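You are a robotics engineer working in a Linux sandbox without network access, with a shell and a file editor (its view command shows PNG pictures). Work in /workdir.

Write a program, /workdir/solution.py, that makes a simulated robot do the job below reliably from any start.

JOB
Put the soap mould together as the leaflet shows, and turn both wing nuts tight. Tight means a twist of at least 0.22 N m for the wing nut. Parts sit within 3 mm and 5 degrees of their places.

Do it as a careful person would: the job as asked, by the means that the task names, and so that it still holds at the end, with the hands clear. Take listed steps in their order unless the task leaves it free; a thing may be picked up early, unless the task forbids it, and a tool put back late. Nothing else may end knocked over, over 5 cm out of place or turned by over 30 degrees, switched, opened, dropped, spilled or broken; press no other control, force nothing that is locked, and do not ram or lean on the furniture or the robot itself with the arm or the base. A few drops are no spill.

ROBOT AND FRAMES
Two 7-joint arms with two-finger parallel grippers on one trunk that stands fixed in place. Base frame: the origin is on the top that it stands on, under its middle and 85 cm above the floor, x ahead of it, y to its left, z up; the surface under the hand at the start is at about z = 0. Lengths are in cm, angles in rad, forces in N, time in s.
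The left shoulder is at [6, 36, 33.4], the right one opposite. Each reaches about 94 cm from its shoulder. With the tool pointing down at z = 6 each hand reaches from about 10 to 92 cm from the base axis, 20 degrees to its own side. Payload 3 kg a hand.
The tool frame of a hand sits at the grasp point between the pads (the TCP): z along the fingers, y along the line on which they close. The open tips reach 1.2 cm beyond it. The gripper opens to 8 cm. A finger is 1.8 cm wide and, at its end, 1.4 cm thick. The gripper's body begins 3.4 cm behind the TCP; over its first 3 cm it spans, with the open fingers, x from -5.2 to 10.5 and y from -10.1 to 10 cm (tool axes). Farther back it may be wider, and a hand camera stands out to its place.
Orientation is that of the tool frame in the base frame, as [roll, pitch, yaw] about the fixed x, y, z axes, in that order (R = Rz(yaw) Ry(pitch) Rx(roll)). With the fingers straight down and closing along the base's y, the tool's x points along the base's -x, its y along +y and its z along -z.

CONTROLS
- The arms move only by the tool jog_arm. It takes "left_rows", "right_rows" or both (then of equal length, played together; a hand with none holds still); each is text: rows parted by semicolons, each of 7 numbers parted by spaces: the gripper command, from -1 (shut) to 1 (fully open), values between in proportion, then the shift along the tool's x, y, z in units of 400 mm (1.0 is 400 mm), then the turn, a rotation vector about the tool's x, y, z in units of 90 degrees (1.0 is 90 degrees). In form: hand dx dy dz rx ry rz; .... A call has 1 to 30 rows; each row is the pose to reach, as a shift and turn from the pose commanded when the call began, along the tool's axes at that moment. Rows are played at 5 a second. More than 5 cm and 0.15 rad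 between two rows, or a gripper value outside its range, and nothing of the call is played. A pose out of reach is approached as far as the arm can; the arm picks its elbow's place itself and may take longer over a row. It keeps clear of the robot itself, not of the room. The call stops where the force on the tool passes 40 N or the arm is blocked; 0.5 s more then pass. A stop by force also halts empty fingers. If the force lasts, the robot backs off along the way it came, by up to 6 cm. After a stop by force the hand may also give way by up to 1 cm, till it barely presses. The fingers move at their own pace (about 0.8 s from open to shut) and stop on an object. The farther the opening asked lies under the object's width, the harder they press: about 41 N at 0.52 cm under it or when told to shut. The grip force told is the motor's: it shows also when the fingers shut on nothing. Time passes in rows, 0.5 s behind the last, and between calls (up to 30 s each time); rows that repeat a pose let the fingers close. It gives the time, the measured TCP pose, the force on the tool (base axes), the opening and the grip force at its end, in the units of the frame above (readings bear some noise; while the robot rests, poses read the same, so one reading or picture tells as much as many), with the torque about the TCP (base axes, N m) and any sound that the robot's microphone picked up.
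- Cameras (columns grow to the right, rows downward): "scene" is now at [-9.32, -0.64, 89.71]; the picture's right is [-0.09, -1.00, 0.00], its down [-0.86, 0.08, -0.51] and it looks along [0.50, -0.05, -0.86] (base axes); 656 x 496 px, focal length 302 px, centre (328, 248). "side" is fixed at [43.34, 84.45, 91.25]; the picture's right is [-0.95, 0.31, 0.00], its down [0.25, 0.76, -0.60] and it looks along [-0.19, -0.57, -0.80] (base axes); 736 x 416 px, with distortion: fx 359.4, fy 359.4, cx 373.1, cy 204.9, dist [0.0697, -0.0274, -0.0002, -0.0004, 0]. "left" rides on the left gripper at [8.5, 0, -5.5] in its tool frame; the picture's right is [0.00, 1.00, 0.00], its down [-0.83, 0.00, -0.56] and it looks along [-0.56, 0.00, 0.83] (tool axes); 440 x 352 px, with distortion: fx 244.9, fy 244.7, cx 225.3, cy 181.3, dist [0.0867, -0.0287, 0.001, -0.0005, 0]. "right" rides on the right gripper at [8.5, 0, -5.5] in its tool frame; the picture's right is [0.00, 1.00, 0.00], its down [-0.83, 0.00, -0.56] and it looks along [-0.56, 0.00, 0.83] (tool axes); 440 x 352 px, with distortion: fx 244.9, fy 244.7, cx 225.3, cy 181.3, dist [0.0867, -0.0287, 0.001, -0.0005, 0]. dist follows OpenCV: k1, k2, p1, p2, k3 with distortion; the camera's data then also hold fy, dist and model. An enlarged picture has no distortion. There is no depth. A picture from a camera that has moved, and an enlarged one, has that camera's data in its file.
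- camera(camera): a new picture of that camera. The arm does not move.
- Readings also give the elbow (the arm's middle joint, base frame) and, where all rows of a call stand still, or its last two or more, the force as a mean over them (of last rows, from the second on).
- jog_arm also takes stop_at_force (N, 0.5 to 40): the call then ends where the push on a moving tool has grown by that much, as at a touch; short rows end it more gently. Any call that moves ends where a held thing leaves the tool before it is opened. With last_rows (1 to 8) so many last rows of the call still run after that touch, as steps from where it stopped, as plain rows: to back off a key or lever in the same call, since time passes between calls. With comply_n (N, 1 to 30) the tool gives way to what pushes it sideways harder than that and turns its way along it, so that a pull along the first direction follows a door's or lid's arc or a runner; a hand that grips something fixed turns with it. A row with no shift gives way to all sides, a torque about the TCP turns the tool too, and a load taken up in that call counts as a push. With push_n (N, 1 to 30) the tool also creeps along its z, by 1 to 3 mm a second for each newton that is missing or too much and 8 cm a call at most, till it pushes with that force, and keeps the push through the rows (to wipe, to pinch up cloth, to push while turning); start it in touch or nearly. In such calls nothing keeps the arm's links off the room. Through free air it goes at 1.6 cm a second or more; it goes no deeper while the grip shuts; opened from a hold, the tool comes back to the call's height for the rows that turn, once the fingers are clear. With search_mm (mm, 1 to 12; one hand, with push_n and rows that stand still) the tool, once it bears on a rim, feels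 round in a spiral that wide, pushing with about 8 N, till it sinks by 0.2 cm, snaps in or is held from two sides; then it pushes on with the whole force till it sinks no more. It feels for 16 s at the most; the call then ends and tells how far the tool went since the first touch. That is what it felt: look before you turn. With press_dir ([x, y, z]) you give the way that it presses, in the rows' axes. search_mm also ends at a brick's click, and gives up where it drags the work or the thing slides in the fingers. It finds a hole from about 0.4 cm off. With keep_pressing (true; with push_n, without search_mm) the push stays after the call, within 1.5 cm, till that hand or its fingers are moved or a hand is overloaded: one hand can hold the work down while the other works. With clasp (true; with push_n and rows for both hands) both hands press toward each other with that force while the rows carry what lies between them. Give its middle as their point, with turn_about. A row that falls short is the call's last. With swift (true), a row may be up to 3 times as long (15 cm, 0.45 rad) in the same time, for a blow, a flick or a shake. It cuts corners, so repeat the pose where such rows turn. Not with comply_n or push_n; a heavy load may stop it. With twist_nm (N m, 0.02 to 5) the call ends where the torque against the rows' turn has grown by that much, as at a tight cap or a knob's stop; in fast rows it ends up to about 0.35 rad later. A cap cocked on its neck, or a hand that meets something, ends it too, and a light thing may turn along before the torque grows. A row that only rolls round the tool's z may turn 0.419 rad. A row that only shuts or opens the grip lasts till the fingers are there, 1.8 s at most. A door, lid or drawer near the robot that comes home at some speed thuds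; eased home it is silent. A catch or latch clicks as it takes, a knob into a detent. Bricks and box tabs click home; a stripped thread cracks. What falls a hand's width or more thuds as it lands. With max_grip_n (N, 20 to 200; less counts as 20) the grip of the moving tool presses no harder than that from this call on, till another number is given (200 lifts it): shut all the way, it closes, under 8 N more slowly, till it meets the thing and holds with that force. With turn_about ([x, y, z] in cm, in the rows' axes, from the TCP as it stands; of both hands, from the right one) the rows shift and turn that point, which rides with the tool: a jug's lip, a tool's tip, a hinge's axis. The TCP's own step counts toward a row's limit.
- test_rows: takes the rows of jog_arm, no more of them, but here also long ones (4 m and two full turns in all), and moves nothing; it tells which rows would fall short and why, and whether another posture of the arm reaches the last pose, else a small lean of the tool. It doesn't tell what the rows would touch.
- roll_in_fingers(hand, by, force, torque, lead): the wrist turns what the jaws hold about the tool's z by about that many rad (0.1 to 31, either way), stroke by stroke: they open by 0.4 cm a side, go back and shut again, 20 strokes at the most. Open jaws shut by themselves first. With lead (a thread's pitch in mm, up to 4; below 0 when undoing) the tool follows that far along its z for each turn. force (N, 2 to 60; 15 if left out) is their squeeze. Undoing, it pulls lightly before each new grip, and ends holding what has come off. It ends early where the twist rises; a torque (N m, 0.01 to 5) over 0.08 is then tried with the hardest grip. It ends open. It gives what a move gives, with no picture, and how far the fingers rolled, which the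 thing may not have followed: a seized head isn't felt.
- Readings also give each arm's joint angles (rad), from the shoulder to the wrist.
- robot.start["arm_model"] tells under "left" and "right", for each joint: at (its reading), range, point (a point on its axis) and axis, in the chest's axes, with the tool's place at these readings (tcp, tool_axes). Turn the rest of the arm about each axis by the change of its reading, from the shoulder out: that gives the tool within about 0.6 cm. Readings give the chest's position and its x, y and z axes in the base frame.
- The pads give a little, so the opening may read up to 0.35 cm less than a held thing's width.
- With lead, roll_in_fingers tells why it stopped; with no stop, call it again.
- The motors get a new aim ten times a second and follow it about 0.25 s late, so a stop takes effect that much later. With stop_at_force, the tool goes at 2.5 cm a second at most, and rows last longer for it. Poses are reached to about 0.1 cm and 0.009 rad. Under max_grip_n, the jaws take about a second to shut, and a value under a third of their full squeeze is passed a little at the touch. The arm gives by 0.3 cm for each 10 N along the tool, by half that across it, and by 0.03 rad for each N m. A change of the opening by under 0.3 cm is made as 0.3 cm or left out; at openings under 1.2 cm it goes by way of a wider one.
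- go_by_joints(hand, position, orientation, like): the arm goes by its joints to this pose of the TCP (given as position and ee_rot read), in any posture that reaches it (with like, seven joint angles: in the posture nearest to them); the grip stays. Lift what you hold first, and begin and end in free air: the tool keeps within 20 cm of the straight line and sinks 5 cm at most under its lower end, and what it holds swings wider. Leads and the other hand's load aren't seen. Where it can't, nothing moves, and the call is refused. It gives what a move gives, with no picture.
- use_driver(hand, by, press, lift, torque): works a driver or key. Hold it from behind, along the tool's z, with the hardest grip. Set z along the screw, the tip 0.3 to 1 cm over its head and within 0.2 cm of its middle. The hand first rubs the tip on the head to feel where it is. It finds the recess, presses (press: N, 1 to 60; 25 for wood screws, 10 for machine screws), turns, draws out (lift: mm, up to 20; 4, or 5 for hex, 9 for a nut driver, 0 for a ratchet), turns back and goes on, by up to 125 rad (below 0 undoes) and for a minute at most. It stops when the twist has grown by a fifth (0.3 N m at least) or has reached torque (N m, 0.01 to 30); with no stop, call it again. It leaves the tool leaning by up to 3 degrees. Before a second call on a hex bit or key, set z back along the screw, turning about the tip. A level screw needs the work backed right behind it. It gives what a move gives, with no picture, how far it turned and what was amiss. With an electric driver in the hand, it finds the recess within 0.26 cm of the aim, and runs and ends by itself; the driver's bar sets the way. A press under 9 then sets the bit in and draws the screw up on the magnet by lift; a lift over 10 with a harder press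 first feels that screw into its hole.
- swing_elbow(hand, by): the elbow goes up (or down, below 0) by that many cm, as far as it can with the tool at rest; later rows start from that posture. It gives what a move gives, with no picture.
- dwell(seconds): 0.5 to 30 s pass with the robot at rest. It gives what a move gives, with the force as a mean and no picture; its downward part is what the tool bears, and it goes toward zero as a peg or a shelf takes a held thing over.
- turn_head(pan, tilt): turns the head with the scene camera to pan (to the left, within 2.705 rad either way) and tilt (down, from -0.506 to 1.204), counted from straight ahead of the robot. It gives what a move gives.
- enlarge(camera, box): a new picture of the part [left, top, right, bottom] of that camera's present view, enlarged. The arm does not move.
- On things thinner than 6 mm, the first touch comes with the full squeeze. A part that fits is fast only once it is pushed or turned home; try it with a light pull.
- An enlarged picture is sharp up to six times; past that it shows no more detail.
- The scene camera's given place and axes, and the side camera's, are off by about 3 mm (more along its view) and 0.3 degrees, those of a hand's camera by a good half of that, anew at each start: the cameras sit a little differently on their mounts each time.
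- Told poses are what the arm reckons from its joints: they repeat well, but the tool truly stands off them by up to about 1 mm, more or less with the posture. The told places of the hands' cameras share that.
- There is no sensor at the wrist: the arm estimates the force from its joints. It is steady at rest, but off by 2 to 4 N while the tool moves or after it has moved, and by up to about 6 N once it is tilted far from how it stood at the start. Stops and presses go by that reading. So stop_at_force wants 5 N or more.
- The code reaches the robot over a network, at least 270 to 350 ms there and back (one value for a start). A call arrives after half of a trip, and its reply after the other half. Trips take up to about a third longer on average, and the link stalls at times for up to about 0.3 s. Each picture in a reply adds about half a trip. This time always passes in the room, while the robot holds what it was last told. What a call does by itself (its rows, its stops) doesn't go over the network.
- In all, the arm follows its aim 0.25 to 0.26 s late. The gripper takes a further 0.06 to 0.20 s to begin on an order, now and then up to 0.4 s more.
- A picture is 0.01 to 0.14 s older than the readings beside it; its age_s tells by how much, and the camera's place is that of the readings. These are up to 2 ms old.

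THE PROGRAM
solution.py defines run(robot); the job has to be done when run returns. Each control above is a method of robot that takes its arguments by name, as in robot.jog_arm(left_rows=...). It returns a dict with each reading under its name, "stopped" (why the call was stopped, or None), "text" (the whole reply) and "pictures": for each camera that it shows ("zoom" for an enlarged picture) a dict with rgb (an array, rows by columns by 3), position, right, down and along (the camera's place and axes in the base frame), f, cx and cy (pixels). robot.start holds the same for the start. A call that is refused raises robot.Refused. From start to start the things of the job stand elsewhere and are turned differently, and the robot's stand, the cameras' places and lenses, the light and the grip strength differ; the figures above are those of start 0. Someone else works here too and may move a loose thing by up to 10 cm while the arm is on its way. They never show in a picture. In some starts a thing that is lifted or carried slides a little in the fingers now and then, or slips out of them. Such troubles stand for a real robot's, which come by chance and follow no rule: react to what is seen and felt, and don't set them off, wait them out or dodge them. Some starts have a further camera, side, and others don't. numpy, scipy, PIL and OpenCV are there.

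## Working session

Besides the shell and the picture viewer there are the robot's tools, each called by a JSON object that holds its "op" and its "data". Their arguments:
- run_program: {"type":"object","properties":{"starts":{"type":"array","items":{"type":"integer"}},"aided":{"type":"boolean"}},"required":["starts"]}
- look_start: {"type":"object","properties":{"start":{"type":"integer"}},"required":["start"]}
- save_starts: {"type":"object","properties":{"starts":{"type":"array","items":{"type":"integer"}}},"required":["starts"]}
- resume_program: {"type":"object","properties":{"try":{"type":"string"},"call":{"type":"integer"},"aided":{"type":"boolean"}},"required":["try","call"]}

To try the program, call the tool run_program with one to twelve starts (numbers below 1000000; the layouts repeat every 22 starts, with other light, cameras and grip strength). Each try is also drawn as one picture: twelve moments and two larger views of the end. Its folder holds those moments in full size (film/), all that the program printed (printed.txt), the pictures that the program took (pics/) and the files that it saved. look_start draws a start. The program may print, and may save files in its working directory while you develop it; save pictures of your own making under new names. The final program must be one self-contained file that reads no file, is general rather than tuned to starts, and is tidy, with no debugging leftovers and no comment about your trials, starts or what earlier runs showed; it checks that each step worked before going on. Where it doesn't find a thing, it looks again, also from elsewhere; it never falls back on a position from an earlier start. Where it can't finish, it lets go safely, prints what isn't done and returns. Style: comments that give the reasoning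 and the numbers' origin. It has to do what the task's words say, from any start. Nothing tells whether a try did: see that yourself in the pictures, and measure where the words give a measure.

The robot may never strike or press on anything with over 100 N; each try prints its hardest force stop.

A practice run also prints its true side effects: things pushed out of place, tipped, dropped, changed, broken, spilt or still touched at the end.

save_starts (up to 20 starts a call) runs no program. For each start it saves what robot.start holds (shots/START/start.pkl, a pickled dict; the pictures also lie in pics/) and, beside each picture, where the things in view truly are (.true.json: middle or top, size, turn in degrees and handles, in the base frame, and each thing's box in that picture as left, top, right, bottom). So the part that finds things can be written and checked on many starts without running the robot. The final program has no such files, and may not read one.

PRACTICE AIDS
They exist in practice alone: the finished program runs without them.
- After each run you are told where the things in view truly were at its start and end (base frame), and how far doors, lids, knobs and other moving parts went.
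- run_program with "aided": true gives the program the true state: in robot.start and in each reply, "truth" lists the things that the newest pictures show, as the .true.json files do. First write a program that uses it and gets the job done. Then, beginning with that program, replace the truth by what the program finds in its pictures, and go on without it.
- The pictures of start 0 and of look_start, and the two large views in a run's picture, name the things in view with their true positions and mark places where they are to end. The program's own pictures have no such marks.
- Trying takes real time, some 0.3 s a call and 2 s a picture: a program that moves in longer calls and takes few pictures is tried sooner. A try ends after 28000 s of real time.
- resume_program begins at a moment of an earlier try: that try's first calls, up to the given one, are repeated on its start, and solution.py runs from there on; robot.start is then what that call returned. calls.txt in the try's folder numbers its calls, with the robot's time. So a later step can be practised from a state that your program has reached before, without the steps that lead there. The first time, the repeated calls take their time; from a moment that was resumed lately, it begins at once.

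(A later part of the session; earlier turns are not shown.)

```bash
cd /workdir && cat dev/src/80_job* 
```

```text
# ----------------------------------------------------------------------------
# The job
# ----------------------------------------------------------------------------

QUARTER = turn(Z, 90 * DEG)
# The leaflet's steps: each part's kind and its seat in the frame of the mould. A nut goes as
# far as the start of its thread; a block's lip points at the middle.
LEAFLET = ([("side", shift(x, 0, GROOVE_FLOOR) @ QUARTER) for x in (SIDE_X, -SIDE_X)]
           + [("long divider", shift(0, 0, GROOVE_FLOOR) @ QUARTER)]
           + [("end", shift(0, y, BASE_TOP)) for y in (END_Y, -END_Y)]
           + [("cross divider", shift(0, y, BASE_TOP)) for y in (0, CELL_Y, -CELL_Y)]
           + [("clamp block", shift(0, way * STUD_Y, BASE_TOP) @ turn(Z, -way * 90 * DEG)) for way in (1, -1)]
           + [("wing nut", shift(0, y, THREAD_TOP)) for y in (STUD_Y, -STUD_Y)])
KIT = collections.Counter(kind for kind, _ in LEAFLET)
# Places for the camera that between them look behind everything on the bench.
OUTLOOKS = [(31, -3, 50), (28, -20, 42), (30, 16, 42), (42, -6, 42)]


class Job:
    def __init__(self, robot):
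        readings, self.bench = dict(robot.start), Bench()
        self.left, self.right = (Arm(robot, side, readings, self.bench) for side in ("left", "right"))
        self.left.other, self.right.other = self.right, self.left

    @property
    def arms(self):
        """Both arms, the one that is over the bench first."""
        return sorted((self.left, self.right), key=lambda arm: abs(arm.pose[1, 3]))

    def loose(self, kind):
        return [part for part in self.bench.parts if part.kind == kind and part.seat is None]

    def missing(self, kind):
        return KIT[kind] - sum(part.kind == kind for part in self.bench.parts)

    # Finding things

    def survey(self):
        """Finds the base, measures both cameras on it and finds the parts."""
        bench = self.bench
        for arm in self.arms:
            arm.line(shift(-8, 0, max(4, 38 - arm.aim[2, 3])) @ arm.aim)
        for eye in OUTLOOKS:
            overlook(self.left, eye)
            picture = mosaic(self.left)
            frame, support = find_base(picture)
            if support > 0.45:
                break
        else:
            raise Setback("the base is nowhere to be seen")
        bench.frame = frame
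        bench.parts = [Part(kind, frame @ slot) for kind, slot in SLOTS]
        calibrate(self.left, [picture])
        picture.wood = self.left.wood
        for part, (_, slot) in zip(bench.parts, SLOTS):
            part.pose = bench.frame @ slot
        bench.parts = [part for part in bench.parts if verify(
            part.kind, part.pose, [picture], bench.hiders((part,)), (0.3, 0.05, 0.02, 0.02, 0.005, 0.005), 0.3)[1] > 0.45]
        self.search(picture)
        calibrate(self.right)

    def search(self, picture):
        """Looks closely at whatever in a wide picture may be a missing part."""
        bench = self.bench
        guesses = {kind: [Part(kind, where) for where, score in sightings(kind, picture, bench) if score > 0.35]
                   for kind in KIT if self.missing(kind)}
        likely = {kind: parts[:self.missing(kind)] for kind, parts in guesses.items()}
        bench.parts += sum(likely.values(), [])  # to keep the hand off them meanwhile
        for kind, parts in guesses.items():
            for part in parts[:len(likely[kind]) + 2]:
                if part in bench.parts or self.missing(kind):
                    self.confirm(part)

    def confirm(self, part):
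        """Keeps a part among the known ones only if close pictures show it near its pose."""
        bench = self.bench
        edgewise = carry(part.pose, [(x, 0, z) for x in (-12, 0, 12) for z in (-20, 25)]) if part.is_board else ()
        pictures = close_ups([arm for arm in self.arms if arm.wood is not None], part.middle, part.shape.size / 2, edgewise)
        if part in bench.parts:
            bench.parts.remove(part)
        if pictures:
            where, support = recognise(part.kind, pictures, part.middle, bench)
            if support > 0.48:
                # What lies about on the floor lies on it: that is surer than the height in the pictures.
                corners = carry(where, part.shape.corners)
                sunk = (bench.floor(corners) - corners[:, 2]).max()
                part.pose, part.seat, part.tight = lifted(where, sunk if abs(sunk) < 0.35 else 0), None, False
                bench.parts.append(part)

    def find(self, kind, seat):
        """Looks until no part of a kind is missing: in the seat, which it may have slipped into, then all over."""
        if self.missing(kind):
            self.confirm(Part(kind, self.bench.frame @ seat))
        for eye in OUTLOOKS:
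            if self.missing(kind):
                overlook(self.left, eye)
                self.search(mosaic(self.left))
        if not self.loose(kind):
            raise Stuck(f"no {kind} is to be seen")

    # Putting together

    def fit_next(self, kind, seat):
        """One move toward a step of the leaflet."""
        self.left.errand = self.right.errand = None
        for part in self.loose("wing nut") * (kind == "wing nut"):
            if np.abs(part.pose[2, :3:2]).max() < 0.14:
                self.confirm(part)  # it lay level when it was seen, and may have rolled since
        self.find(kind, seat)
        parts, arms = self.loose(kind), self.arms
        for part, (_, target) in itertools.product(parts, seat_poses(self.bench, kind, seat)):
            if in_place(part, target):
                part.seat = inv(self.bench.frame) @ target
                return
        plan = cheapest(plan_fit(arms, part, seat) for part in parts)
        if not parts[0].is_board and (plan is None or plan.cost > 9):
            detour = cheapest(plan_detour(arms, part, seat) for part in parts)
            if detour and detour is cheapest([plan, detour]):
                take(detour)
                set_down(detour.arm, detour.target)
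                return self.confirm(detour.part)
        if plan:
            take(plan)
            return put_in(plan.arm, plan.target)
        for part in parts:
            if plans := part.is_board and plan_handover(arms, part, seat):
                hand_over(*plans)
                return put_in(plans[1].arm, plans[1].target)
        if plan := cheapest(plan_drag(arms, part) for part in parts if part.middle[2] < 4.5):
            drag(plan)
            return self.confirm(plan.part)
        for part in parts:
            self.confirm(part)
        raise Stuck(f"no hand gets at the {kind}")

    def recover(self, setback):
        """Gets both hands empty and into free air, and looks for what has gone astray."""
        print(f"Setback: {setback}")
        lost = [setback.part] if isinstance(setback, Lost) else []
        for arm in self.arms:
            if arm.errand is not None:
                arm.mishaps.append((arm.errand, 1 if isinstance(setback, Lost) else 4))
                arm.errand = None
            if arm.held:
                lost.append(arm.held)
                with contextlib.suppress(Lost):
                    check_grip(arm)
                    put_back(arm)
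            if arm.opening == 0:
                arm.grip(opening_for(arm.width))
            if arm.pose[2, 3] < 15:
                arm.line(arm.above(arm.aim, 4))
        for part in lost:
            self.confirm(part)

    def fitted(self, kind, seat):
        """The part of that kind that is in a seat, if one is."""
        return next((part for part in self.bench.seated() if part.kind == kind and gap(part.seat, seat)[0] < 1), None)

    def assemble(self):
        for kind, seat in LEAFLET:
            patience = 24  # moves and setbacks for one step
            while not (part := self.fitted(kind, seat)) or kind == "wing nut" and not part.tight:
                if patience <= 0:
                    raise Setback(f"the {kind} is not {'tight' if part else 'in'}")
                patience -= 1
                try:
                    tighten(self.arms, part) if part else self.fit_next(kind, seat)
                except Setback as setback:
                    patience -= 7 * isinstance(setback, Stuck)
                    self.recover(setback)

    def inspect(self):
        """A last look at the whole mould: every part has to show in its seat."""
        bench = self.bench
        pictures = close_ups(self.arms, carry(bench.frame, MOULD_TOP * Z), 13)
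        if not pictures:
            raise Setback("the mould could not be looked over")
        for picture in pictures:
            picture.camera = bench.frame @ inv(see_mould(bench, picture, 0.6)) @ picture.camera
        for part in bench.seated():
            fits = [verify(part.kind, part.pose, [picture], bench.hiders((part,)), (0.1,) * 3 + (0.02,) * 3, 0.25)
                    for picture in pictures]
            if not any(support > 0.45 and gap(where, part.pose)[0] < 0.4 for where, support in fits):
                raise Setback(f"a {part.kind} does not show in its seat")


def run(robot):
    job = Job(robot)
    try:
        job.survey()
        job.assemble()
        job.inspect()
        print("The mould is together and both wing nuts are tight.")
    except Setback as setback:
        print(f"Not done: {setback}")
    for arm in job.arms:
        with contextlib.suppress(Setback):
            arm.park()
```

```bash
cd /workdir && dev/lg 033_start38 385 500 | cut -c1-230
```

```text
 430 824.0 spin -> 223: roll -44 stopped in row 5 (right hand): the torque grew by the amount asked; th 0.0s
 432 829.5 spin -> 52: roll -32 stopped in row 17 (right hand): the torque grew by the amount asked; t 0.0s
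 436 834.1 drag left nut c-0.3 at[-0.11 2.14 1.76] w0.00 tilt -15->-15 from [-18.18 -10.85 0.76] r[78.7 -0.2 82.5] to [-19.67 -13.45 0.76] r[78.7 -0.2 82.5]
 454 880.4 recognise -> 0.72 [-19.11 -12.27 0.89] r[ 89.1 -16. 78.2] 1.4s
 454 880.4 drag right nut c-2.4 at[0.52 2.14 1.36] w0.00 tilt -15->-15 from [-19.11 -12.27 0.78] r[ 89.1 -16. 78.2] to [-22.13 -7.08 0.78] r[ 89.1 -16. 78.2]
 474 930.2 recognise -> 0.69 [-22.27 -7.59 0.72] r[90.2 14.9 82.7] 1.4s
 478 942.9 recognise -> 0.72 [-22.26 -7.7 0.81] r[91.5 17.6 82.7] 1.7s
 478 942.9 recover SETBACK no hand gets at the nut
 485 960.1 recognise -> 0.70 [-22.33 -7.58 0.76] r[94.1 15.2 83.8] 1.3s
 485 960.1 recover SETBACK no hand gets at the nut
 490 973.3 recognise -> 0.74 [-22.29 -7.72 0.85] r[93.8 14.9 83. ] 1.8s
 490 973.3 recover SETBACK no hand gets at the nut
```

```bash
cd /workdir && cat dev/src/60_plans*
```

```text
# ----------------------------------------------------------------------------
# Choosing how to take a part
# ----------------------------------------------------------------------------

# tool: the tool's pose in the part's frame. firm: whether the hold stands the push into a seat.
Grasp = collections.namedtuple("Grasp", "tool width cost firm", defaults=(0, 0, True))
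Plan = collections.namedtuple("Plan", "arm part grasp target cost")
# Costs are in no unit: about 1 for each thing that is a little tight or awkward.
STOPOVER = 2  # the cost of setting a part down and taking it up again
STEEPEST = 1.8  # a hand leans by 60 degrees at the most


def opening_for(width):
    """4 mm to spare on each side. Under 1.2 cm the jaws would go by way of a wider opening."""
    return max(width + 0.8, 1.25)


@functools.cache
def grasps(kind):
    """The ways to hold a kind of part."""
    shape, found = SHAPES[kind], []
    (length, thickness, height), all_round = shape.high - shape.low, range(-180, 180, 10)

    def add(point, closing, straight, width, tilts, cost=0.0, pads=((0, 0),), firm=True):
        """Fingers along `straight`, or tilted about the line of closing. `point` lies at one of
        `pads`, which are places on the pad: along the tool's x and z."""
        for tilt, side, (aside, ahead) in itertools.product(tilts, (1, -1), pads):
            tool = tool_pose(point, side * closing, carry(turn(closing, tilt * DEG), straight)) @ shift(-aside, 0, -ahead)
            found.append(Grasp(tool, width, cost + abs(aside) + ahead ** 2, firm))

    if kind == "wing nut":
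        # The wings' tips give a hold that leaves the hole free, however the nut lies.
        add((0, 0, 1.8), X, -Z, 4.1, all_round, pads=list(itertools.product((0, -0.35, 0.35, -0.7, 0.7), (0.15, 0.45, 0.7))))
        # Once it has rolled, the lower tip is 4 mm over the floor. Only level fingers get down to
        # that, and they catch it with the lowest corner of a pad.
        for roll, way in itertools.product((NUT_ROLL, -NUT_ROLL), (1, -1)):
            level, down = carry(turn(Z, roll), [X, way * Y])
            add(1.87 * Z + 0.4 * down, level, down, 4.05, range(-50, 51, 10), 1,
                [(0, 0.9), (0.45, 0.95), (-0.45, 0.95), (0.66, 0.96), (-0.66, 0.96)], firm=False)
        # To move it only: one finger under the hub and one between the wings.
        add((0, 0, 0.73), Z, Y, 1.46, all_round, 1, [(0, ahead) for ahead in (0.5, 0.8, 1.05, 1.25, 1.45)], firm=False)
    elif kind == "clamp block":
        for level, (closing, width) in itertools.product((1.1, 2.7, 4.5), ((Y, 2.6), (X, 3.6))):
            add((0, 0, level), closing, -Z, width, all_round, pads=((0, 0), (0, 0.6), (0, 1.1)))
        add((0.65, 0, 4.9), X, -Z, 4.9, all_round, 0.3, pads=((0, 0), (0, 0.4)))
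    else:
        # The pads lie between the notches: on a whole tooth, and in the mould within a cell
        # or, half off the board's end, outside the sides.
        places = (2.1, 6.4) if kind in ("side", "long divider") else (2.7, 3.3, 7.55)
        for place, way in itertools.product(places, (1, -1)):
            cost = 0.15 * place + (place > 7)
            for depth in (0.35, 0.05):
                add((way * place, 0, height - depth), Y, -Z, thickness, range(-45, 46, 15), cost + 0.35 - depth)
            add((way * place, 0, 0.35), Y, Z, thickness, range(-45, 46, 15), cost)
            for face in (1, -1):
                # A flat board is taken by its edges, with the tips short of what it lies on.
                add((way * place, face * (thickness / 2 - 1.3), height / 2), Z, face * Y, height, [0], cost,
                    [(0, ahead) for ahead in (0, 0.3, 0.85) if ahead < thickness - 0.3])
        if kind in ("end", "cross divider"):
            # Their tops are plain: only an end in the camera's view tells if they slide in the fingers.
            ends = [(length / 2, 0, height), (-length / 2, 0, height)]
            for k, grasp in enumerate(found):
                local = carry(inv(grasp.tool @ CAMERA), ends)
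                found[k] = grasp._replace(cost=grasp.cost + 3 * (np.abs(local[:, 1] / local[:, 2]).min() > 0.6))
    hands = np.array([grasp.tool @ hand_boxes(opening_for(grasp.width)) for grasp in found])
    return [grasp for grasp, room in zip(found, clearance(hands, shape.boxes)) if room > 0.1]


def crowding(obstacles, tools, widths):
    """What it costs to come down to these tool poses with open fingers; inf where the hand would touch."""
    opened = {width: hand_boxes(opening_for(width)) for width in set(widths)}
    hands = np.array(tools)[:, None] @ np.array([opened[width] for width in widths])
    fingers, body = np.full((2, len(hands)), 2.0)
    for height in (0, 1.5, 3, 5):
        free = (fingers > 0.04) & (body > 0.3)
        for room, boxes in ((fingers, hands[free, :6]), (body, hands[free, 6:])):
            room[free] = np.minimum(room[free], clearance(lifted(boxes, height), obstacles, 2))
    cost = 3 * np.maximum(0, 0.5 - fingers) + np.maximum(0, 1.5 - body)
    return np.where((fingers > 0.04) & (body > 0.3), cost, np.inf)


def slant(tool, where):
    """How far a tool in a part's frame is from pointing down, in units of 35 degrees: the tilt of its camera."""
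    return np.arccos(np.clip(-(where[..., 2, :3] * tool[..., :3, 2]).sum(-1), -1, 1)) / (35 * DEG)


def ways_to_hold(bench, part, where):
    """The grasps for which there is room with a part at some pose, the cheapest first, with their costs."""
    choice = [grasp for grasp in grasps(part.kind) if slant(grasp.tool, where) < 2]
    if not choice:
        return []
    costs = crowding(bench.boxes((part,)), [where @ grasp.tool for grasp in choice], [grasp.width for grasp in choice])
    costs += [grasp.cost + 0.5 * slant(grasp.tool, where) for grasp in choice]
    return [(costs[k], choice[k]) for k in costs.argsort() if costs[k] < np.inf]


def cheapest(plans):
    return min(filter(None, plans), key=lambda plan: plan.cost, default=None)


def plan_move(arms, part, targets, steepest):
    """The easiest way for one arm to take a part to one of `targets`, pairs of cost and pose; or None."""
    bench, ways = arms[0].bench, ways_to_hold(arms[0].bench, part, part.pose)
    if not ways or not targets:
        return None
    obstacles, reaches = bench.boxes((part,)), {}
    tools, poses = np.array([grasp.tool for _, grasp in ways]), np.array([where for _, where in targets])
    slants = slant(tools[:, None], poses)
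    # Seats lie higher than any floor, and take a firm hold.
    allowed = (slants < steepest) & np.logical_or.outer([grasp.firm for _, grasp in ways], poses[:, 2, 3] < 7)
    costs = np.where(allowed, slants, np.inf) + np.add.outer([way[0] for way in ways], [each[0] for each in targets])
    pairs = np.transpose(np.unravel_index(costs.argsort(axis=None)[:np.isfinite(costs).sum()], costs.shape))
    best, tried = Plan(None, part, None, None, np.inf), 0
    for first in range(0, len(pairs), 300):
        way, target = pairs[first:first + 300].T
        if costs[way[0], target[0]] > best.cost or tried > 500:
            break
        batch = costs[way, target] + crowding(obstacles, poses[target] @ tools[way], [ways[k][1].width for k in way])
        for k, arm in itertools.product(batch.argsort()[:40], arms):
            grasp, where = ways[way[k]][1], poses[target[k]]
            cost = batch[k] + 0.5 * (arm is not arms[0])  # changing arms takes two long moves
            if cost + 0.3 < best.cost:
                if (arm, way[k]) not in reaches:
                    reaches[arm, way[k]] = arm.approach(part.pose @ grasp.tool)
                joints, strain = reaches[arm, way[k]]
                if cost + strain < best.cost:
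                    tried += 1
                    best = cheapest([best, Plan(arm, part, grasp, where, cost + strain + arm.approach(where @ grasp.tool, joints)[1])])
    return best if best.arm else None


def seat_poses(bench, kind, seat):
    """The poses of a part that count as being in its seat."""
    count = {"clamp block": 1, "wing nut": 12}.get(kind, 2)
    return [(0, bench.frame @ seat @ turn(Z, 2 * np.pi * k / count)) for k in range(count)]


def free_spots(bench, part):
    """Places where a block or a nut has a level floor to itself: between the robot and the base, and in the racks."""
    spots = carry(bench.frame, list(itertools.product((-23, -20, -13, -10, -3.5), range(-27, 25, 6), [0])))
    spots[:, 2] = bench.floor(spots)
    pad = box(*[(-0.45 * part.shape.size, 0.45 * part.shape.size)] * 2, (0.3, 5))
    return [spot for spot in spots if clearance(pose(spot) @ pad[None], bench.boxes((part,))) > 0.1
            and (bench.floor(carry(pose(spot) @ pad, CUBE.corners)) == spot[2]).all()]


@functools.cache
def ways_to_lie(kind):
    """Poses in which to let go of a block or a nut on the floor, what they cost, and which of them each settles in."""
    if kind == "clamp block":
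        ways = [(turn(axis, 90 * DEG), 0, 0) for axis in (0 * X, X, -X, -Y)]
    else:
        # Let go up to 30 degrees off upright, a nut rocks onto its foot: it topples only from 43 on.
        ways = [(turn(X, lean * 10 * DEG) @ turn(Z, roll), (lean / 1.8) ** 2, -lean)
                for roll in (0, NUT_ROLL, -NUT_ROLL) for lean in range(-3, 4)]
        ways += [(turn(axis, 90 * DEG) @ turn(Z, roll), 0, 0) for roll in (NUT_ROLL, -NUT_ROLL) for axis in (X, -X)]
    poses, costs, steps = map(np.array, zip(*ways))
    poses = poses @ pose(-SHAPES[kind].middle)
    poses[:, 2, 3] -= [carry(where, SHAPES[kind].corners)[:, 2].min() for where in poses]
    return poses, costs, np.arange(len(ways)) + steps


def bearings(tools):
    """The heading, in twelfths of a turn, and the tilt, in tens of degrees, of tools that close level."""
    return (np.round(np.arctan2(-tools[:, 0, 1], tools[:, 1, 1]) / (30 * DEG)).astype(int) % 12,
            np.round(np.arctan2(tools[:, 2, 0], -tools[:, 2, 2]) / (10 * DEG)).astype(int))


@functools.cache
def rough_reach(arm, point, heading, tilt):
    return arm.approach(from_above(point, heading * 30 * DEG, tilt * 10 * DEG))[1]


def stopovers(arms, part, seat):
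    """Poses in which to set a block or a nut down, each with the cost of the best way on into the seat.

    The costs are worked out backward from the seat, for hand poses rounded to a lattice.
    """
    bench, held = arms[0].bench, grasps(part.kind)
    obstacles, spots = bench.boxes((part,)), free_spots(bench, part)
    tools, widths, efforts, firm = map(np.array, zip(*held))
    lies, lie_costs, settles = ways_to_lie(part.kind)

    def holds(poses, obstacles):
        """Which grasps have room at which of these poses, the tools there, and the costs."""
        placed, slants = poses[:, None] @ tools, slant(tools, poses[:, None])
        which, grasp = np.nonzero((np.abs(placed[..., 2, 1]) < 0.1) & (slants < STEEPEST))
        free = crowding(obstacles, placed[which, grasp], widths[grasp]) < np.inf
        which, grasp = which[free], grasp[free]
        return which, grasp, placed[which, grasp], slants[which, grasp] + efforts[grasp] / 2

    # For each arm and grasp: the cost of finishing with the part in that hand.
    finish = np.full((len(arms), len(held)), np.inf)
    _, grasp, placed, costs = holds(np.array([where for _, where in seat_poses(bench, part.kind, seat)]), obstacles)
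    for row, arm in zip(finish, arms):
        point = tuple(placed[:, :3, 3].mean(0).round())
        np.minimum.at(row, grasp, costs + [rough_reach(arm, point, *bearing) for bearing in zip(*bearings(placed))])
    finish[:, ~firm] = np.inf

    # For each arm, spot, yaw of the part and hold on the floor: the cost of having the hand there.
    lie, grasp, placed, costs = holds(lies, box((-40, 40), (-40, 40), (-9, 0))[None])
    headings, tilts = bearings(placed)
    stances, stance = np.unique(np.c_[tilts, np.ceil(4 * placed[:, 2, 3]) / 4], axis=0, return_inverse=True)
    lattice = list(itertools.product(spots, range(12), stances))
    crowded = crowding(obstacles, [from_above(spot + height * Z, heading * 30 * DEG, tilt * 10 * DEG)
                                   for spot, heading, (tilt, height) in lattice], [2] * len(lattice))
    table = np.array([[cost + rough_reach(arm, tuple(spot + 2 * Z), heading, tilt) if cost < np.inf else cost
                       for cost, (spot, heading, (tilt, _)) in zip(crowded, lattice)] for arm in arms])
    hand = table.reshape(len(arms), len(spots), 12, -1)[:, :, (np.arange(12)[:, None] + headings) % 12, stance] + costs

    for _ in range(2):  # once to stand it up, and once to bring it to where that can be done
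        onward = np.full((len(lies), 12, len(spots)), np.inf)
        np.minimum.at(onward, lie, (hand + finish[:, None, None, grasp]).min(0).T)
        onward = onward[settles].T + lie_costs + STOPOVER
        np.minimum.at(finish.T, grasp, (hand + onward[:, :, lie]).min((1, 2)).T)
    return [(onward[k, yaw, m], pose(spots[k]) @ turn(Z, yaw * 30 * DEG) @ lies[m]) for k, yaw, m in np.argwhere(onward < np.inf)]


def plan_fit(arms, part, seat):
    """Straight into the seat. With a board the hand stays within 35 degrees of upright, so its camera sees the way in."""
    return plan_move(arms, part, seat_poses(arms[0].bench, part.kind, seat), 1 if part.is_board else STEEPEST)


def settled(part, where):
    """The pose in which a part comes to rest when it is let go on the floor."""
    if where[2, 2] < 0.8:
        return where
    return shift(*where[:2, 3], carry(where, part.shape.corners)[:, 2].min()) @ turn(Z, yaw_of(where))


def plan_detour(arms, part, seat):
    """To a place from which a block or a nut goes on better, and not to one where it has been. Or None."""
    targets, unwanted = stopovers(arms, part, seat), part.visited + [part.pose]
    for _ in range(8):
        targets = [(cost, where) for cost, where in targets if all(np.greater(gap(where, each), (3, 0.4)).any() for each in unwanted)]
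        plan = plan_move(arms, part, targets, STEEPEST)
        if plan is None:
            return None
        # The lattice is rough: make sure of the move after this one.
        promised = next(cost for cost, where in targets if np.array_equal(where, plan.target))
        now, part.pose = part.pose, settled(part, plan.target)
        onward = plan_move(arms, part, seat_poses(arms[0].bench, part.kind, seat)
                           + [target for target in targets if target[0] < promised - STOPOVER], STEEPEST)
        part.pose = now
        if onward and onward.cost < promised + 3:
            return plan
        unwanted = [plan.target]
    return None


def plan_drag(arms, part):
    """For a part that no grasp gets at: where to press on it, and where to draw it, out into the open. Or None."""
    bench, corners = arms[0].bench, carry(part.pose, part.shape.corners)
    obstacles, bottom = bench.boxes((part,)), corners[:, 2].min()
    spots = carry(part.pose, part.shape.spots)
    top = np.r_[part.middle[:2], spots[np.linalg.norm((spots - part.middle)[:, :2], axis=1) < 1.2, 2].max()]
    stances = list(itertools.product(range(12), (0, 1.5, -1.5)))

    def pressing(point):
        """The tools whose tips are just over a point."""
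        return [from_above(point + 0.3 * Z, heading * 30 * DEG, tilt * 10 * DEG) @ shift(z=-1.2) for heading, tilt in stances]

    def room(move):
        """How far the moved part is from the things that rise above what it lies on."""
        rising = obstacles[:, 2, 3] + np.abs(obstacles[:, 2, :3]).sum(1) > bottom + move[2] + 0.3
        return clearance(pose(move) @ part.boxes, obstacles[rising], 3)

    tools, plans = pressing(top), []
    starts = {(arm, k): cost + abs(stances[k][1]) / 2 + arm.approach(tools[k])[1]
              for k, cost in enumerate(crowding(obstacles, tools, [0] * len(tools))) if cost < np.inf for arm in arms}
    for length, bearing in itertools.product((3, 6, 9), np.arange(12) * 30 * DEG):
        move = carry(turn(Z, bearing), length * X)
        if min(room(share * move) for share in spread(length, 0.7)) < min(room(0 * move), 0.2) - 0.05:
            continue
        crowded = np.max([crowding(obstacles, pressing(top + share * move), [0] * len(tools)) for share in (0.3, 0.65, 1)], 0)
        move[2] = min(0, bench.floor(corners + move).min() - bottom)
        ends = {(arm, k): cost + rough_reach(arm, tuple((top + move).round()), *stances[k])
                for k, cost in enumerate(crowded) if cost < np.inf for arm in arms}
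        # However the part turns on the way, it is best off where hands get at it from many sides.
        gain = 2 * room(move) + np.sqrt(sum(cost < 3 for cost in ends.values())) - 0.1 * length
        plans += [Plan(arm, part, Grasp(inv(part.pose) @ tools[k]), pose(move) @ part.pose, cost - gain)
                  for arm, k in ends if (cost := starts.get((arm, k), np.inf) + ends[arm, k]) < np.inf]
    return cheapest(plans)


def meetings(giver, given, taken):
    """Poses in the air for a part that two hands hold by these grasps, each wrist on its own side."""
    wrists = np.array([carry(grasp.tool, -20 * Z) for grasp in (given, taken)])
    middle = (given.tool[:3, 3] + taken.tool[:3, 3]) / 2
    leftward = unit(wrists[0] - wrists[1]) * np.sign(giver.chain.shoulder[1])
    upward = np.cross(np.cross(leftward, wrists.mean(0) - middle + (0.1, 0.2, 0.3)), leftward)
    return [shift(x, 0, z) @ turn(Z, yaw * DEG) @ turn(Y, lean * DEG) @ inv(tool_pose(middle, leftward, upward))
            for lean, (x, z), yaw in itertools.product((0, -30), ((33, 26), (38, 36)), (0, 25, -25))]


def plan_handover(arms, part, seat):
    """Two plans for a board: one arm takes it and holds it out, the other takes it on into the seat. Or None."""
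    bench = arms[0].bench

    def within_reach(arm, where):
        ways = ((cost + arm.approach(where @ grasp.tool)[1], grasp) for cost, grasp in ways_to_hold(bench, part, where))
        return [Plan(arm, part, grasp, where, cost)
                for cost, grasp in itertools.islice((way for way in ways if way[0] < np.inf), 30)]

    pairs = [pair for giver, taker in (arms, arms[::-1]) for pair in itertools.product(
        within_reach(giver, part.pose),
        [plan for _, where in seat_poses(bench, part.kind, seat) for plan in within_reach(taker, where)])]
    for give, receive in sorted(pairs, key=lambda pair: pair[0].cost + pair[1].cost):
        # Each hand comes or goes along its fingers, and the robot keeps 2 cm between them.
        hands = [plan.grasp.tool @ np.array([shift(z=-back) for back in (0, 3, 6)])[:, None]
                 @ hand_boxes(opening_for(plan.grasp.width) + 1) for plan in (give, receive)]
        if min(clearance(hands[0], hands[1][0]).min(), clearance(hands[1], hands[0][0]).min()) < 2.2:
            continue
        for meeting in meetings(give.arm, give.grasp, receive.grasp):
            arms_there, strain = [], 0
            for plan, hand in zip((give, receive), hands):
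                tool = meeting @ plan.grasp.tool
                joints, cost = plan.arm.posture(tool, None, tool @ shift(z=-6))
                strain += cost + 9 * (clearance(meeting @ hand, bench.boxes((part,))).min() < 2)
                if strain > 2:
                    break
                arms_there.append(np.concatenate([plan.arm.chain.limbs(joints)[0], meeting @ hand[0]]))
            else:
                if clearance(*arms_there) > 2.2:
                    return give._replace(target=meeting), receive
    return None
```

```bash
cd /workdir && cat dev/src/70_hands*
```

```text
# ----------------------------------------------------------------------------
# Taking and placing
# ----------------------------------------------------------------------------

class Lost(Setback):
    """A part is not where it was thought to be."""

    def __init__(self, part, how):
        super().__init__(f"the {part.kind} {how}")
        self.part = part


def steer(arm, goal, **options):
    """Straight to a tool pose. Going on from the commanded pose takes out what the arm lags by."""
    return arm.line(goal @ inv(arm.pose) @ arm.aim, **options)


def lower(arm, goal, force):
    """Down to a tool pose and 3 mm on, as the arm gives that much. Returns how far over it the tool stops."""
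    steer(arm, lifted(goal, -0.3), stride=0.4, stop_at_force=force)
    return arm.pose[2, 3] - goal[2, 3]


def work_in(arm, goal):
    """The same for a fit, which has only 0.6 mm of play: where the part bears on a rim, it feels round for its way."""
    short, before = lower(arm, goal, 8), np.inf
    while 0.25 < short < before - 0.15:
        arm.play([arm.aim] * 2, push_n=10, search_mm=3, press_dir=(-arm.aim[2, :3]).tolist())
        short, before = arm.pose[2, 3] - goal[2, 3], short
    return short


def check_grip(arm):
    """The jaws stay apart by the part's width, less the give of the pads, while they hold it."""
    part = arm.held
    part.pose = arm.pose @ arm.hold
    if not max(arm.grasp.width - 0.45, 0.15) < arm.width < arm.grasp.width + 0.3:
        arm.held = None
        # The first place to look for it is on whatever lies under the hand.
        falls = np.array([lifted(part.pose, -depth) for depth in np.arange(0, 60, 0.5)])
        part.pose = falls[(clearance(falls[:, None] @ part.shape.boxes, arm.bench.boxes((part,))) < 0).argmax()]
        raise Lost(part, "is not in the fingers")


def close_on(arm, part, grasp):
    """Shuts the fingers on a part. The pads bring it into their plane and leave it as it is otherwise."""
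    off = step_of(inv(arm.pose) @ part.pose @ grasp.tool) * (1, 0, 1, 0, 1, 0)
    arm.grip(0)
    arm.held, arm.grasp, arm.hold = part, grasp, from_step(off) @ inv(grasp.tool)
    check_grip(arm)


def look_at_hold(arm, picture):
    """Measures how the part lies in the fingers.

    One view can hardly tell a shift along the part from one toward the camera, so a slide counts
    only where it explains the picture clearly better than a firm hold does.
    """
    part = arm.held
    fits = [fit_pose(part.shape, arm.pose @ arm.hold, [picture], (slide, 0.05, slide, 0.003, swing, 0.01),
                     [], reach, arm.pose[:3, :3])
            for slide, swing, reach in ((0.04, 0.01, 0.15), (0.3, 0.08, 0.3), (0.6, 0.2, 0.8))]
    where, support = fits[np.argmax([support - 0.04 * k for k, (_, support) in enumerate(fits)])]
    if support < 0.35:
        raise Setback(f"the {part.kind} does not lie in the fingers as it should")
    arm.hold, part.pose = inv(arm.pose) @ where, where


def reach_for(plan, opening):
    """Brings the hand over a part and looks where exactly that is."""
    arm, part = plan.arm, plan.part
    arm.other.park()
    arm.grip(opening)
    arm.hover(part.pose @ plan.grasp.tool, 5)
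    picture = snap(arm, np.r_[carry(part.pose, part.shape.corners), around(part.middle, 3.5)])
    where, support = fit_pose(part.shape, part.pose, [picture], (0.2, 0.2, 0.02, 0.01, 0.01, 0.05), arm.bench.hiders((part,)), 0.35)
    if support < 0.4 or gap(where, part.pose)[1] > 10 * DEG:
        raise Lost(part, "is no longer where it was")
    part.pose = where
    part.visited.append(where)


def touch_down(arm, goal, beyond, force):
    """Down to a tool pose and so far beyond it, from 6 mm over it slowly; returns whether the fingers met something."""
    arm.line(lifted(goal, 2.5))
    return (steer(arm, lifted(goal, 0.6), stride=0.5, stop_at_force=8)
            or steer(arm, lifted(goal, -beyond), stride=0.1, stop_at_force=force))


def take(plan):
    """Takes the part and lifts it clear."""
    arm, part, grasp = plan.arm, plan.part, plan.grasp
    reach_for(plan, opening_for(grasp.width))
    # A lying nut gets away from fingers that are even 1 mm off the floor, so there they bear on it with some 6 N.
    goal, (beyond, force) = part.pose @ grasp.tool, (0, 8) if grasp.firm else (0.25, 14)
    if touch_down(arm, goal, beyond, force) and gap(goal, arm.pose)[0] > 0.3:
        raise Lost(part, "was not found by the fingers")
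    close_on(arm, part, grasp)
    arm.line(arm.above(arm.aim, 2), stride=1.5)
    check_grip(arm)


def drag(plan):
    """Draws a part along the floor under the tips of the shut fingers."""
    arm, part = plan.arm, plan.part
    move = (plan.target - part.pose)[:3, 3] * (1, 1, 0)
    reach_for(plan, 0)
    if not touch_down(arm, part.pose @ plan.grasp.tool, 1, 8):
        raise Lost(part, "was not found by the fingers")
    start, count = arm.aim, round(np.linalg.norm(move) / 0.4)
    arm.play([pose(move * k / count) @ start for k in range(count + 1)], push_n=7, press_dir=(-start[2, :3]).tolist())
    part.pose = pose(arm.pose[:3, 3] - start[:3, 3]) @ part.pose
    arm.line(arm.above(arm.aim, 5), stride=2)


def hand_over(give, receive):
    """One arm takes the part and holds it out; the other takes it from there."""
    giver, taker, part = give.arm, receive.arm, give.part
    take(give)
    giver.travel(give.target @ give.grasp.tool)
    check_grip(giver)
    look_at_hold(giver, snap(giver))
    taker.grip(opening_for(receive.grasp.width) + 1)
    taker.travel(part.pose @ receive.grasp.tool @ shift(z=-6))
    check_grip(giver)
    in_front = [(CUBE, each) for each in giver.pose @ hand_boxes(giver.width)]
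    part.pose, support = fit_pose(part.shape, part.pose, [snap(taker)], (0.15,) * 3 + (0.02,) * 3, in_front, 0.4)
    if support < 0.35 or steer(taker, part.pose @ receive.grasp.tool, stride=0.5, stop_at_force=8):
        taker.line(taker.aim @ shift(z=-6))
        raise Setback(f"the {taker.side} hand does not get at the {part.kind}")
    close_on(taker, part, receive.grasp)
    giver.held = None
    giver.grip(opening_for(give.grasp.width) + 1)
    giver.line(giver.aim @ shift(z=-6))
    giver.park()
    check_grip(taker)


def let_go(arm):
    """Opens the fingers and rises clear of the part."""
    part, arm.held = arm.held, None
    part.pose = arm.pose @ arm.hold
    arm.grip(opening_for(arm.grasp.width))
    arm.line(arm.above(arm.aim, 5), stride=2)


def bring(arm, target, height):
    """Carries the held part to some height over a pose, and measures its hold there."""
    arm.hover(target @ inv(arm.hold), height)
    check_grip(arm)
    look_at_hold(arm, snap(arm))


def set_down(arm, target):
    """Puts the held part on the table or the board."""
    part = arm.held
    bring(arm, target, 3)
    goal = target @ inv(arm.hold)
    arm.line(lifted(goal, 1))
    lower(arm, goal, 5)
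    check_grip(arm)
    arm.line(lifted(arm.aim, 0.15))  # pressed on the floor, a leaning part would be flicked away
    let_go(arm)


def put_back(arm):
    """Returns the held part to where it was taken from or, with no way there, lowers it onto what is under it."""
    part = arm.held
    try:
        arm.hover(part.visited[-1] @ inv(arm.hold), 3)
        work_in(arm, part.visited[-1] @ inv(arm.hold))
    except Setback:
        lower(arm, lifted(arm.pose, -carry(arm.pose @ arm.hold, part.shape.corners)[:, 2].min()), 5)
    let_go(arm)


# How far over its seat each kind first meets the mould.
ENTRY = {"side": BASE_TOP - GROOVE_FLOOR, "long divider": BASE_TOP - GROOVE_FLOOR, "end": MOULD_TOP - BASE_TOP,
         "cross divider": MOULD_TOP - BASE_TOP, "clamp block": STUD_TOP - BASE_TOP, "wing nut": STUD_TOP - THREAD_TOP}


def see_mould(bench, picture, reach=0.25):
    """The mould's frame as a picture has it, which takes out what the arm is off by just there."""
    boards = [part for part in bench.seated() if part.is_board]
    shape = assembly(tuple((part.kind, *step_of(part.seat).round(6)) for part in boards))
    return fit_pose(shape, bench.frame, [picture], reach * np.array([0.4, 0.4, 0.2, 0.008, 0.008, 0.02]),
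                    bench.hiders(boards)[1:], reach)[0]


def put_in(arm, target):
    """Puts the held part into its seat, steering by pictures that show both it and the base."""
    part, bench = arm.held, arm.bench
    seat, entry = inv(bench.frame) @ target, ENTRY[part.kind]
    bring(arm, target, entry + 2)
    for _ in range(3):
        arm.line(lifted(target, entry + 1.5) @ inv(arm.hold))
        for height in (0.8, 0.3):
            picture = snap(arm)
            check_grip(arm)
            look_at_hold(arm, picture)
            goal = see_mould(bench, picture) @ seat @ inv(arm.hold)
            steer(arm, lifted(goal, entry + height))
        short = work_in(arm, goal)
        check_grip(arm)
        if short < 0.35:
            let_go(arm)
            return check_seat(arm, part, target)
        arm.line(lifted(arm.aim, entry + 1 - short), stride=1)
    raise Setback(f"the {part.kind} stops {10 * short:.0f} mm over its seat")


def in_place(part, target):
    """Whether a part is as near its place as the job asks: 3 mm and 5 degrees. A nut may have gone on down its thread."""
    off, angle = part.middle - carry(target, part.shape.middle), gap(part.pose, target)[1]
    if part.kind == "wing nut":
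        return np.linalg.norm([*off[:2], max(off[2], 0)]) < 0.3 and angle < 20 * DEG
    return np.linalg.norm(off) < 0.3 and angle < 4.5 * DEG


def check_seat(arm, part, target):
    """Looks whether the part, let go, stands in its seat."""
    bench = arm.bench
    picture = snap(arm, np.r_[carry(target, part.shape.corners), around(part.middle, 6)])
    part.pose = target
    frame = see_mould(bench, picture)
    where, support = fit_pose(part.shape, frame @ inv(bench.frame) @ target, [picture],
                              (0.1, 0.1, 0.1, 0.05, 0.05, 0.05), bench.hiders((part,)), 0.25)
    part.pose = bench.frame @ inv(frame) @ where
    if support < 0.35 or not in_place(part, target):
        raise Lost(part, "does not stand in its seat")
    part.pose, part.seat = target, inv(bench.frame) @ target


# ----------------------------------------------------------------------------
# Tightening
# ----------------------------------------------------------------------------

# The fingers work as a spanner: 2.2 cm apart and across the wings, they meet them after 43 degrees.
# Squeezed between the pads instead, the wings' tips would cam out before the nut is tight.
SPANNER, CLEAR_OF_WINGS, PLAY = 2.2, 5.4, 43 * DEG
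TWIST = 0.6  # N m: the 0.22 asked for, and the 0.3 by which the arm's reading may be off


def spin(arm, angle, stride=0.4, **options):
    """Turns the hand about its fingers, clockwise from above. Returns why it stopped, if it did."""
    start, count = arm.aim, int(np.ceil(abs(angle) / stride))
    stopped = arm.play([start @ turn(Z, angle * k / count) for k in (*range(1, count + 1), count)], **options)
    if stopped:
        arm.aim = start @ turn(Z, yaw_of(inv(start) @ arm.pose))
    return stopped


def tighten(arms, nut):
    """Runs a nut down its stud by half turns, and pulls it tight."""
    bench = arms[0].bench

    def across(where):
        """The hand over the stud, its pads level with the wings all the way down."""
        return from_above((*where[:2, 3], bench.frame[2, 3] + BLOCK_TOP + 2.1), yaw_of(where))

    options = [(arm.approach(tool)[1] + 3 * (arm is not arms[0]), arm, tool)
               for arm in arms for tool in (across(nut.pose), across(nut.pose) @ turn(Z, np.pi))]
    _, arm, tool = min(options, key=lambda option: option[0])
    arm.other.park()
    arm.grip(CLEAR_OF_WINGS)
    arm.hover(tool, 3)
    stud = see_stud(arm, nut)
    # Each stroke ends at the same roll of the wrist, so that the strokes lie mid-way between its stops.
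    end = (np.pi + PLAY) / 2
    spin(arm, (arm.roll + yaw_of(tool) - yaw_of(across(nut.pose)) + end) % np.pi - end - arm.roll)
    if steer(arm, pose(across(stud)[:3, 3], arm.pose[:3, :3]), stride=0.5, stop_at_force=8):
        raise Setback("the fingers do not get down beside the wing nut")
    # 6 mm of thread at a pitch of 1 mm are 12 half turns; some strokes are shorter.
    for _ in range(20):
        arm.grip(SPANNER)
        holds = "torque" in str(spin(arm, end - arm.roll, twist_nm=TWIST))
        if holds:
            # Ease off, and feel slowly that it is the nut that holds against the hand.
            spin(arm, -0.5)
            holds = "torque" in str(spin(arm, 0.9, stride=0.05, twist_nm=TWIST))
        wings = arm.aim @ turn(Z, -PLAY)
        nut.pose = pose(nut.pose[:3, 3]) @ turn(Z, yaw_of(wings))
        spin(arm, -0.5)
        arm.grip(CLEAR_OF_WINGS)
        if holds:
            break
        spin(arm, yaw_of(inv(arm.aim) @ wings) - np.pi * (arm.roll > PLAY))
    else:
        raise Setback("the wing nut does not get tight")
    arm.line(lifted(wings, 3))
    see_stud(arm, nut)
    if nut.pose[2, 3] - bench.frame[2, 3] > BLOCK_TOP + 0.3:
        raise Setback("the wing nut is stuck above its block")
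    nut.tight = True


def see_stud(arm, nut):
    """Measures how high a nut is on its stud and how its wings stand. Returns the stud's foot."""
    picture = snap(arm, around(nut.middle, 8))
    stud = see_mould(arm.bench, picture) @ shift(*nut.seat[:2, 3])
    where, support = max((fit_pose(nut.shape, stud @ shift(z=height) @ turn(Z, yaw_of(nut.pose) + off * DEG), [picture],
                                   (0.03, 0.03, 0.2, 0.01, 0.01, 0.2), arm.bench.hiders((nut,)), 0.3)
                          for height in (BLOCK_TOP, THREAD_TOP) for off in (0, -15, 15)), key=lambda fit: fit[1])
    if support < 0.35:
        raise Lost(nut, "is not to be seen on its stud")
    nut.pose = where
    return stud
```

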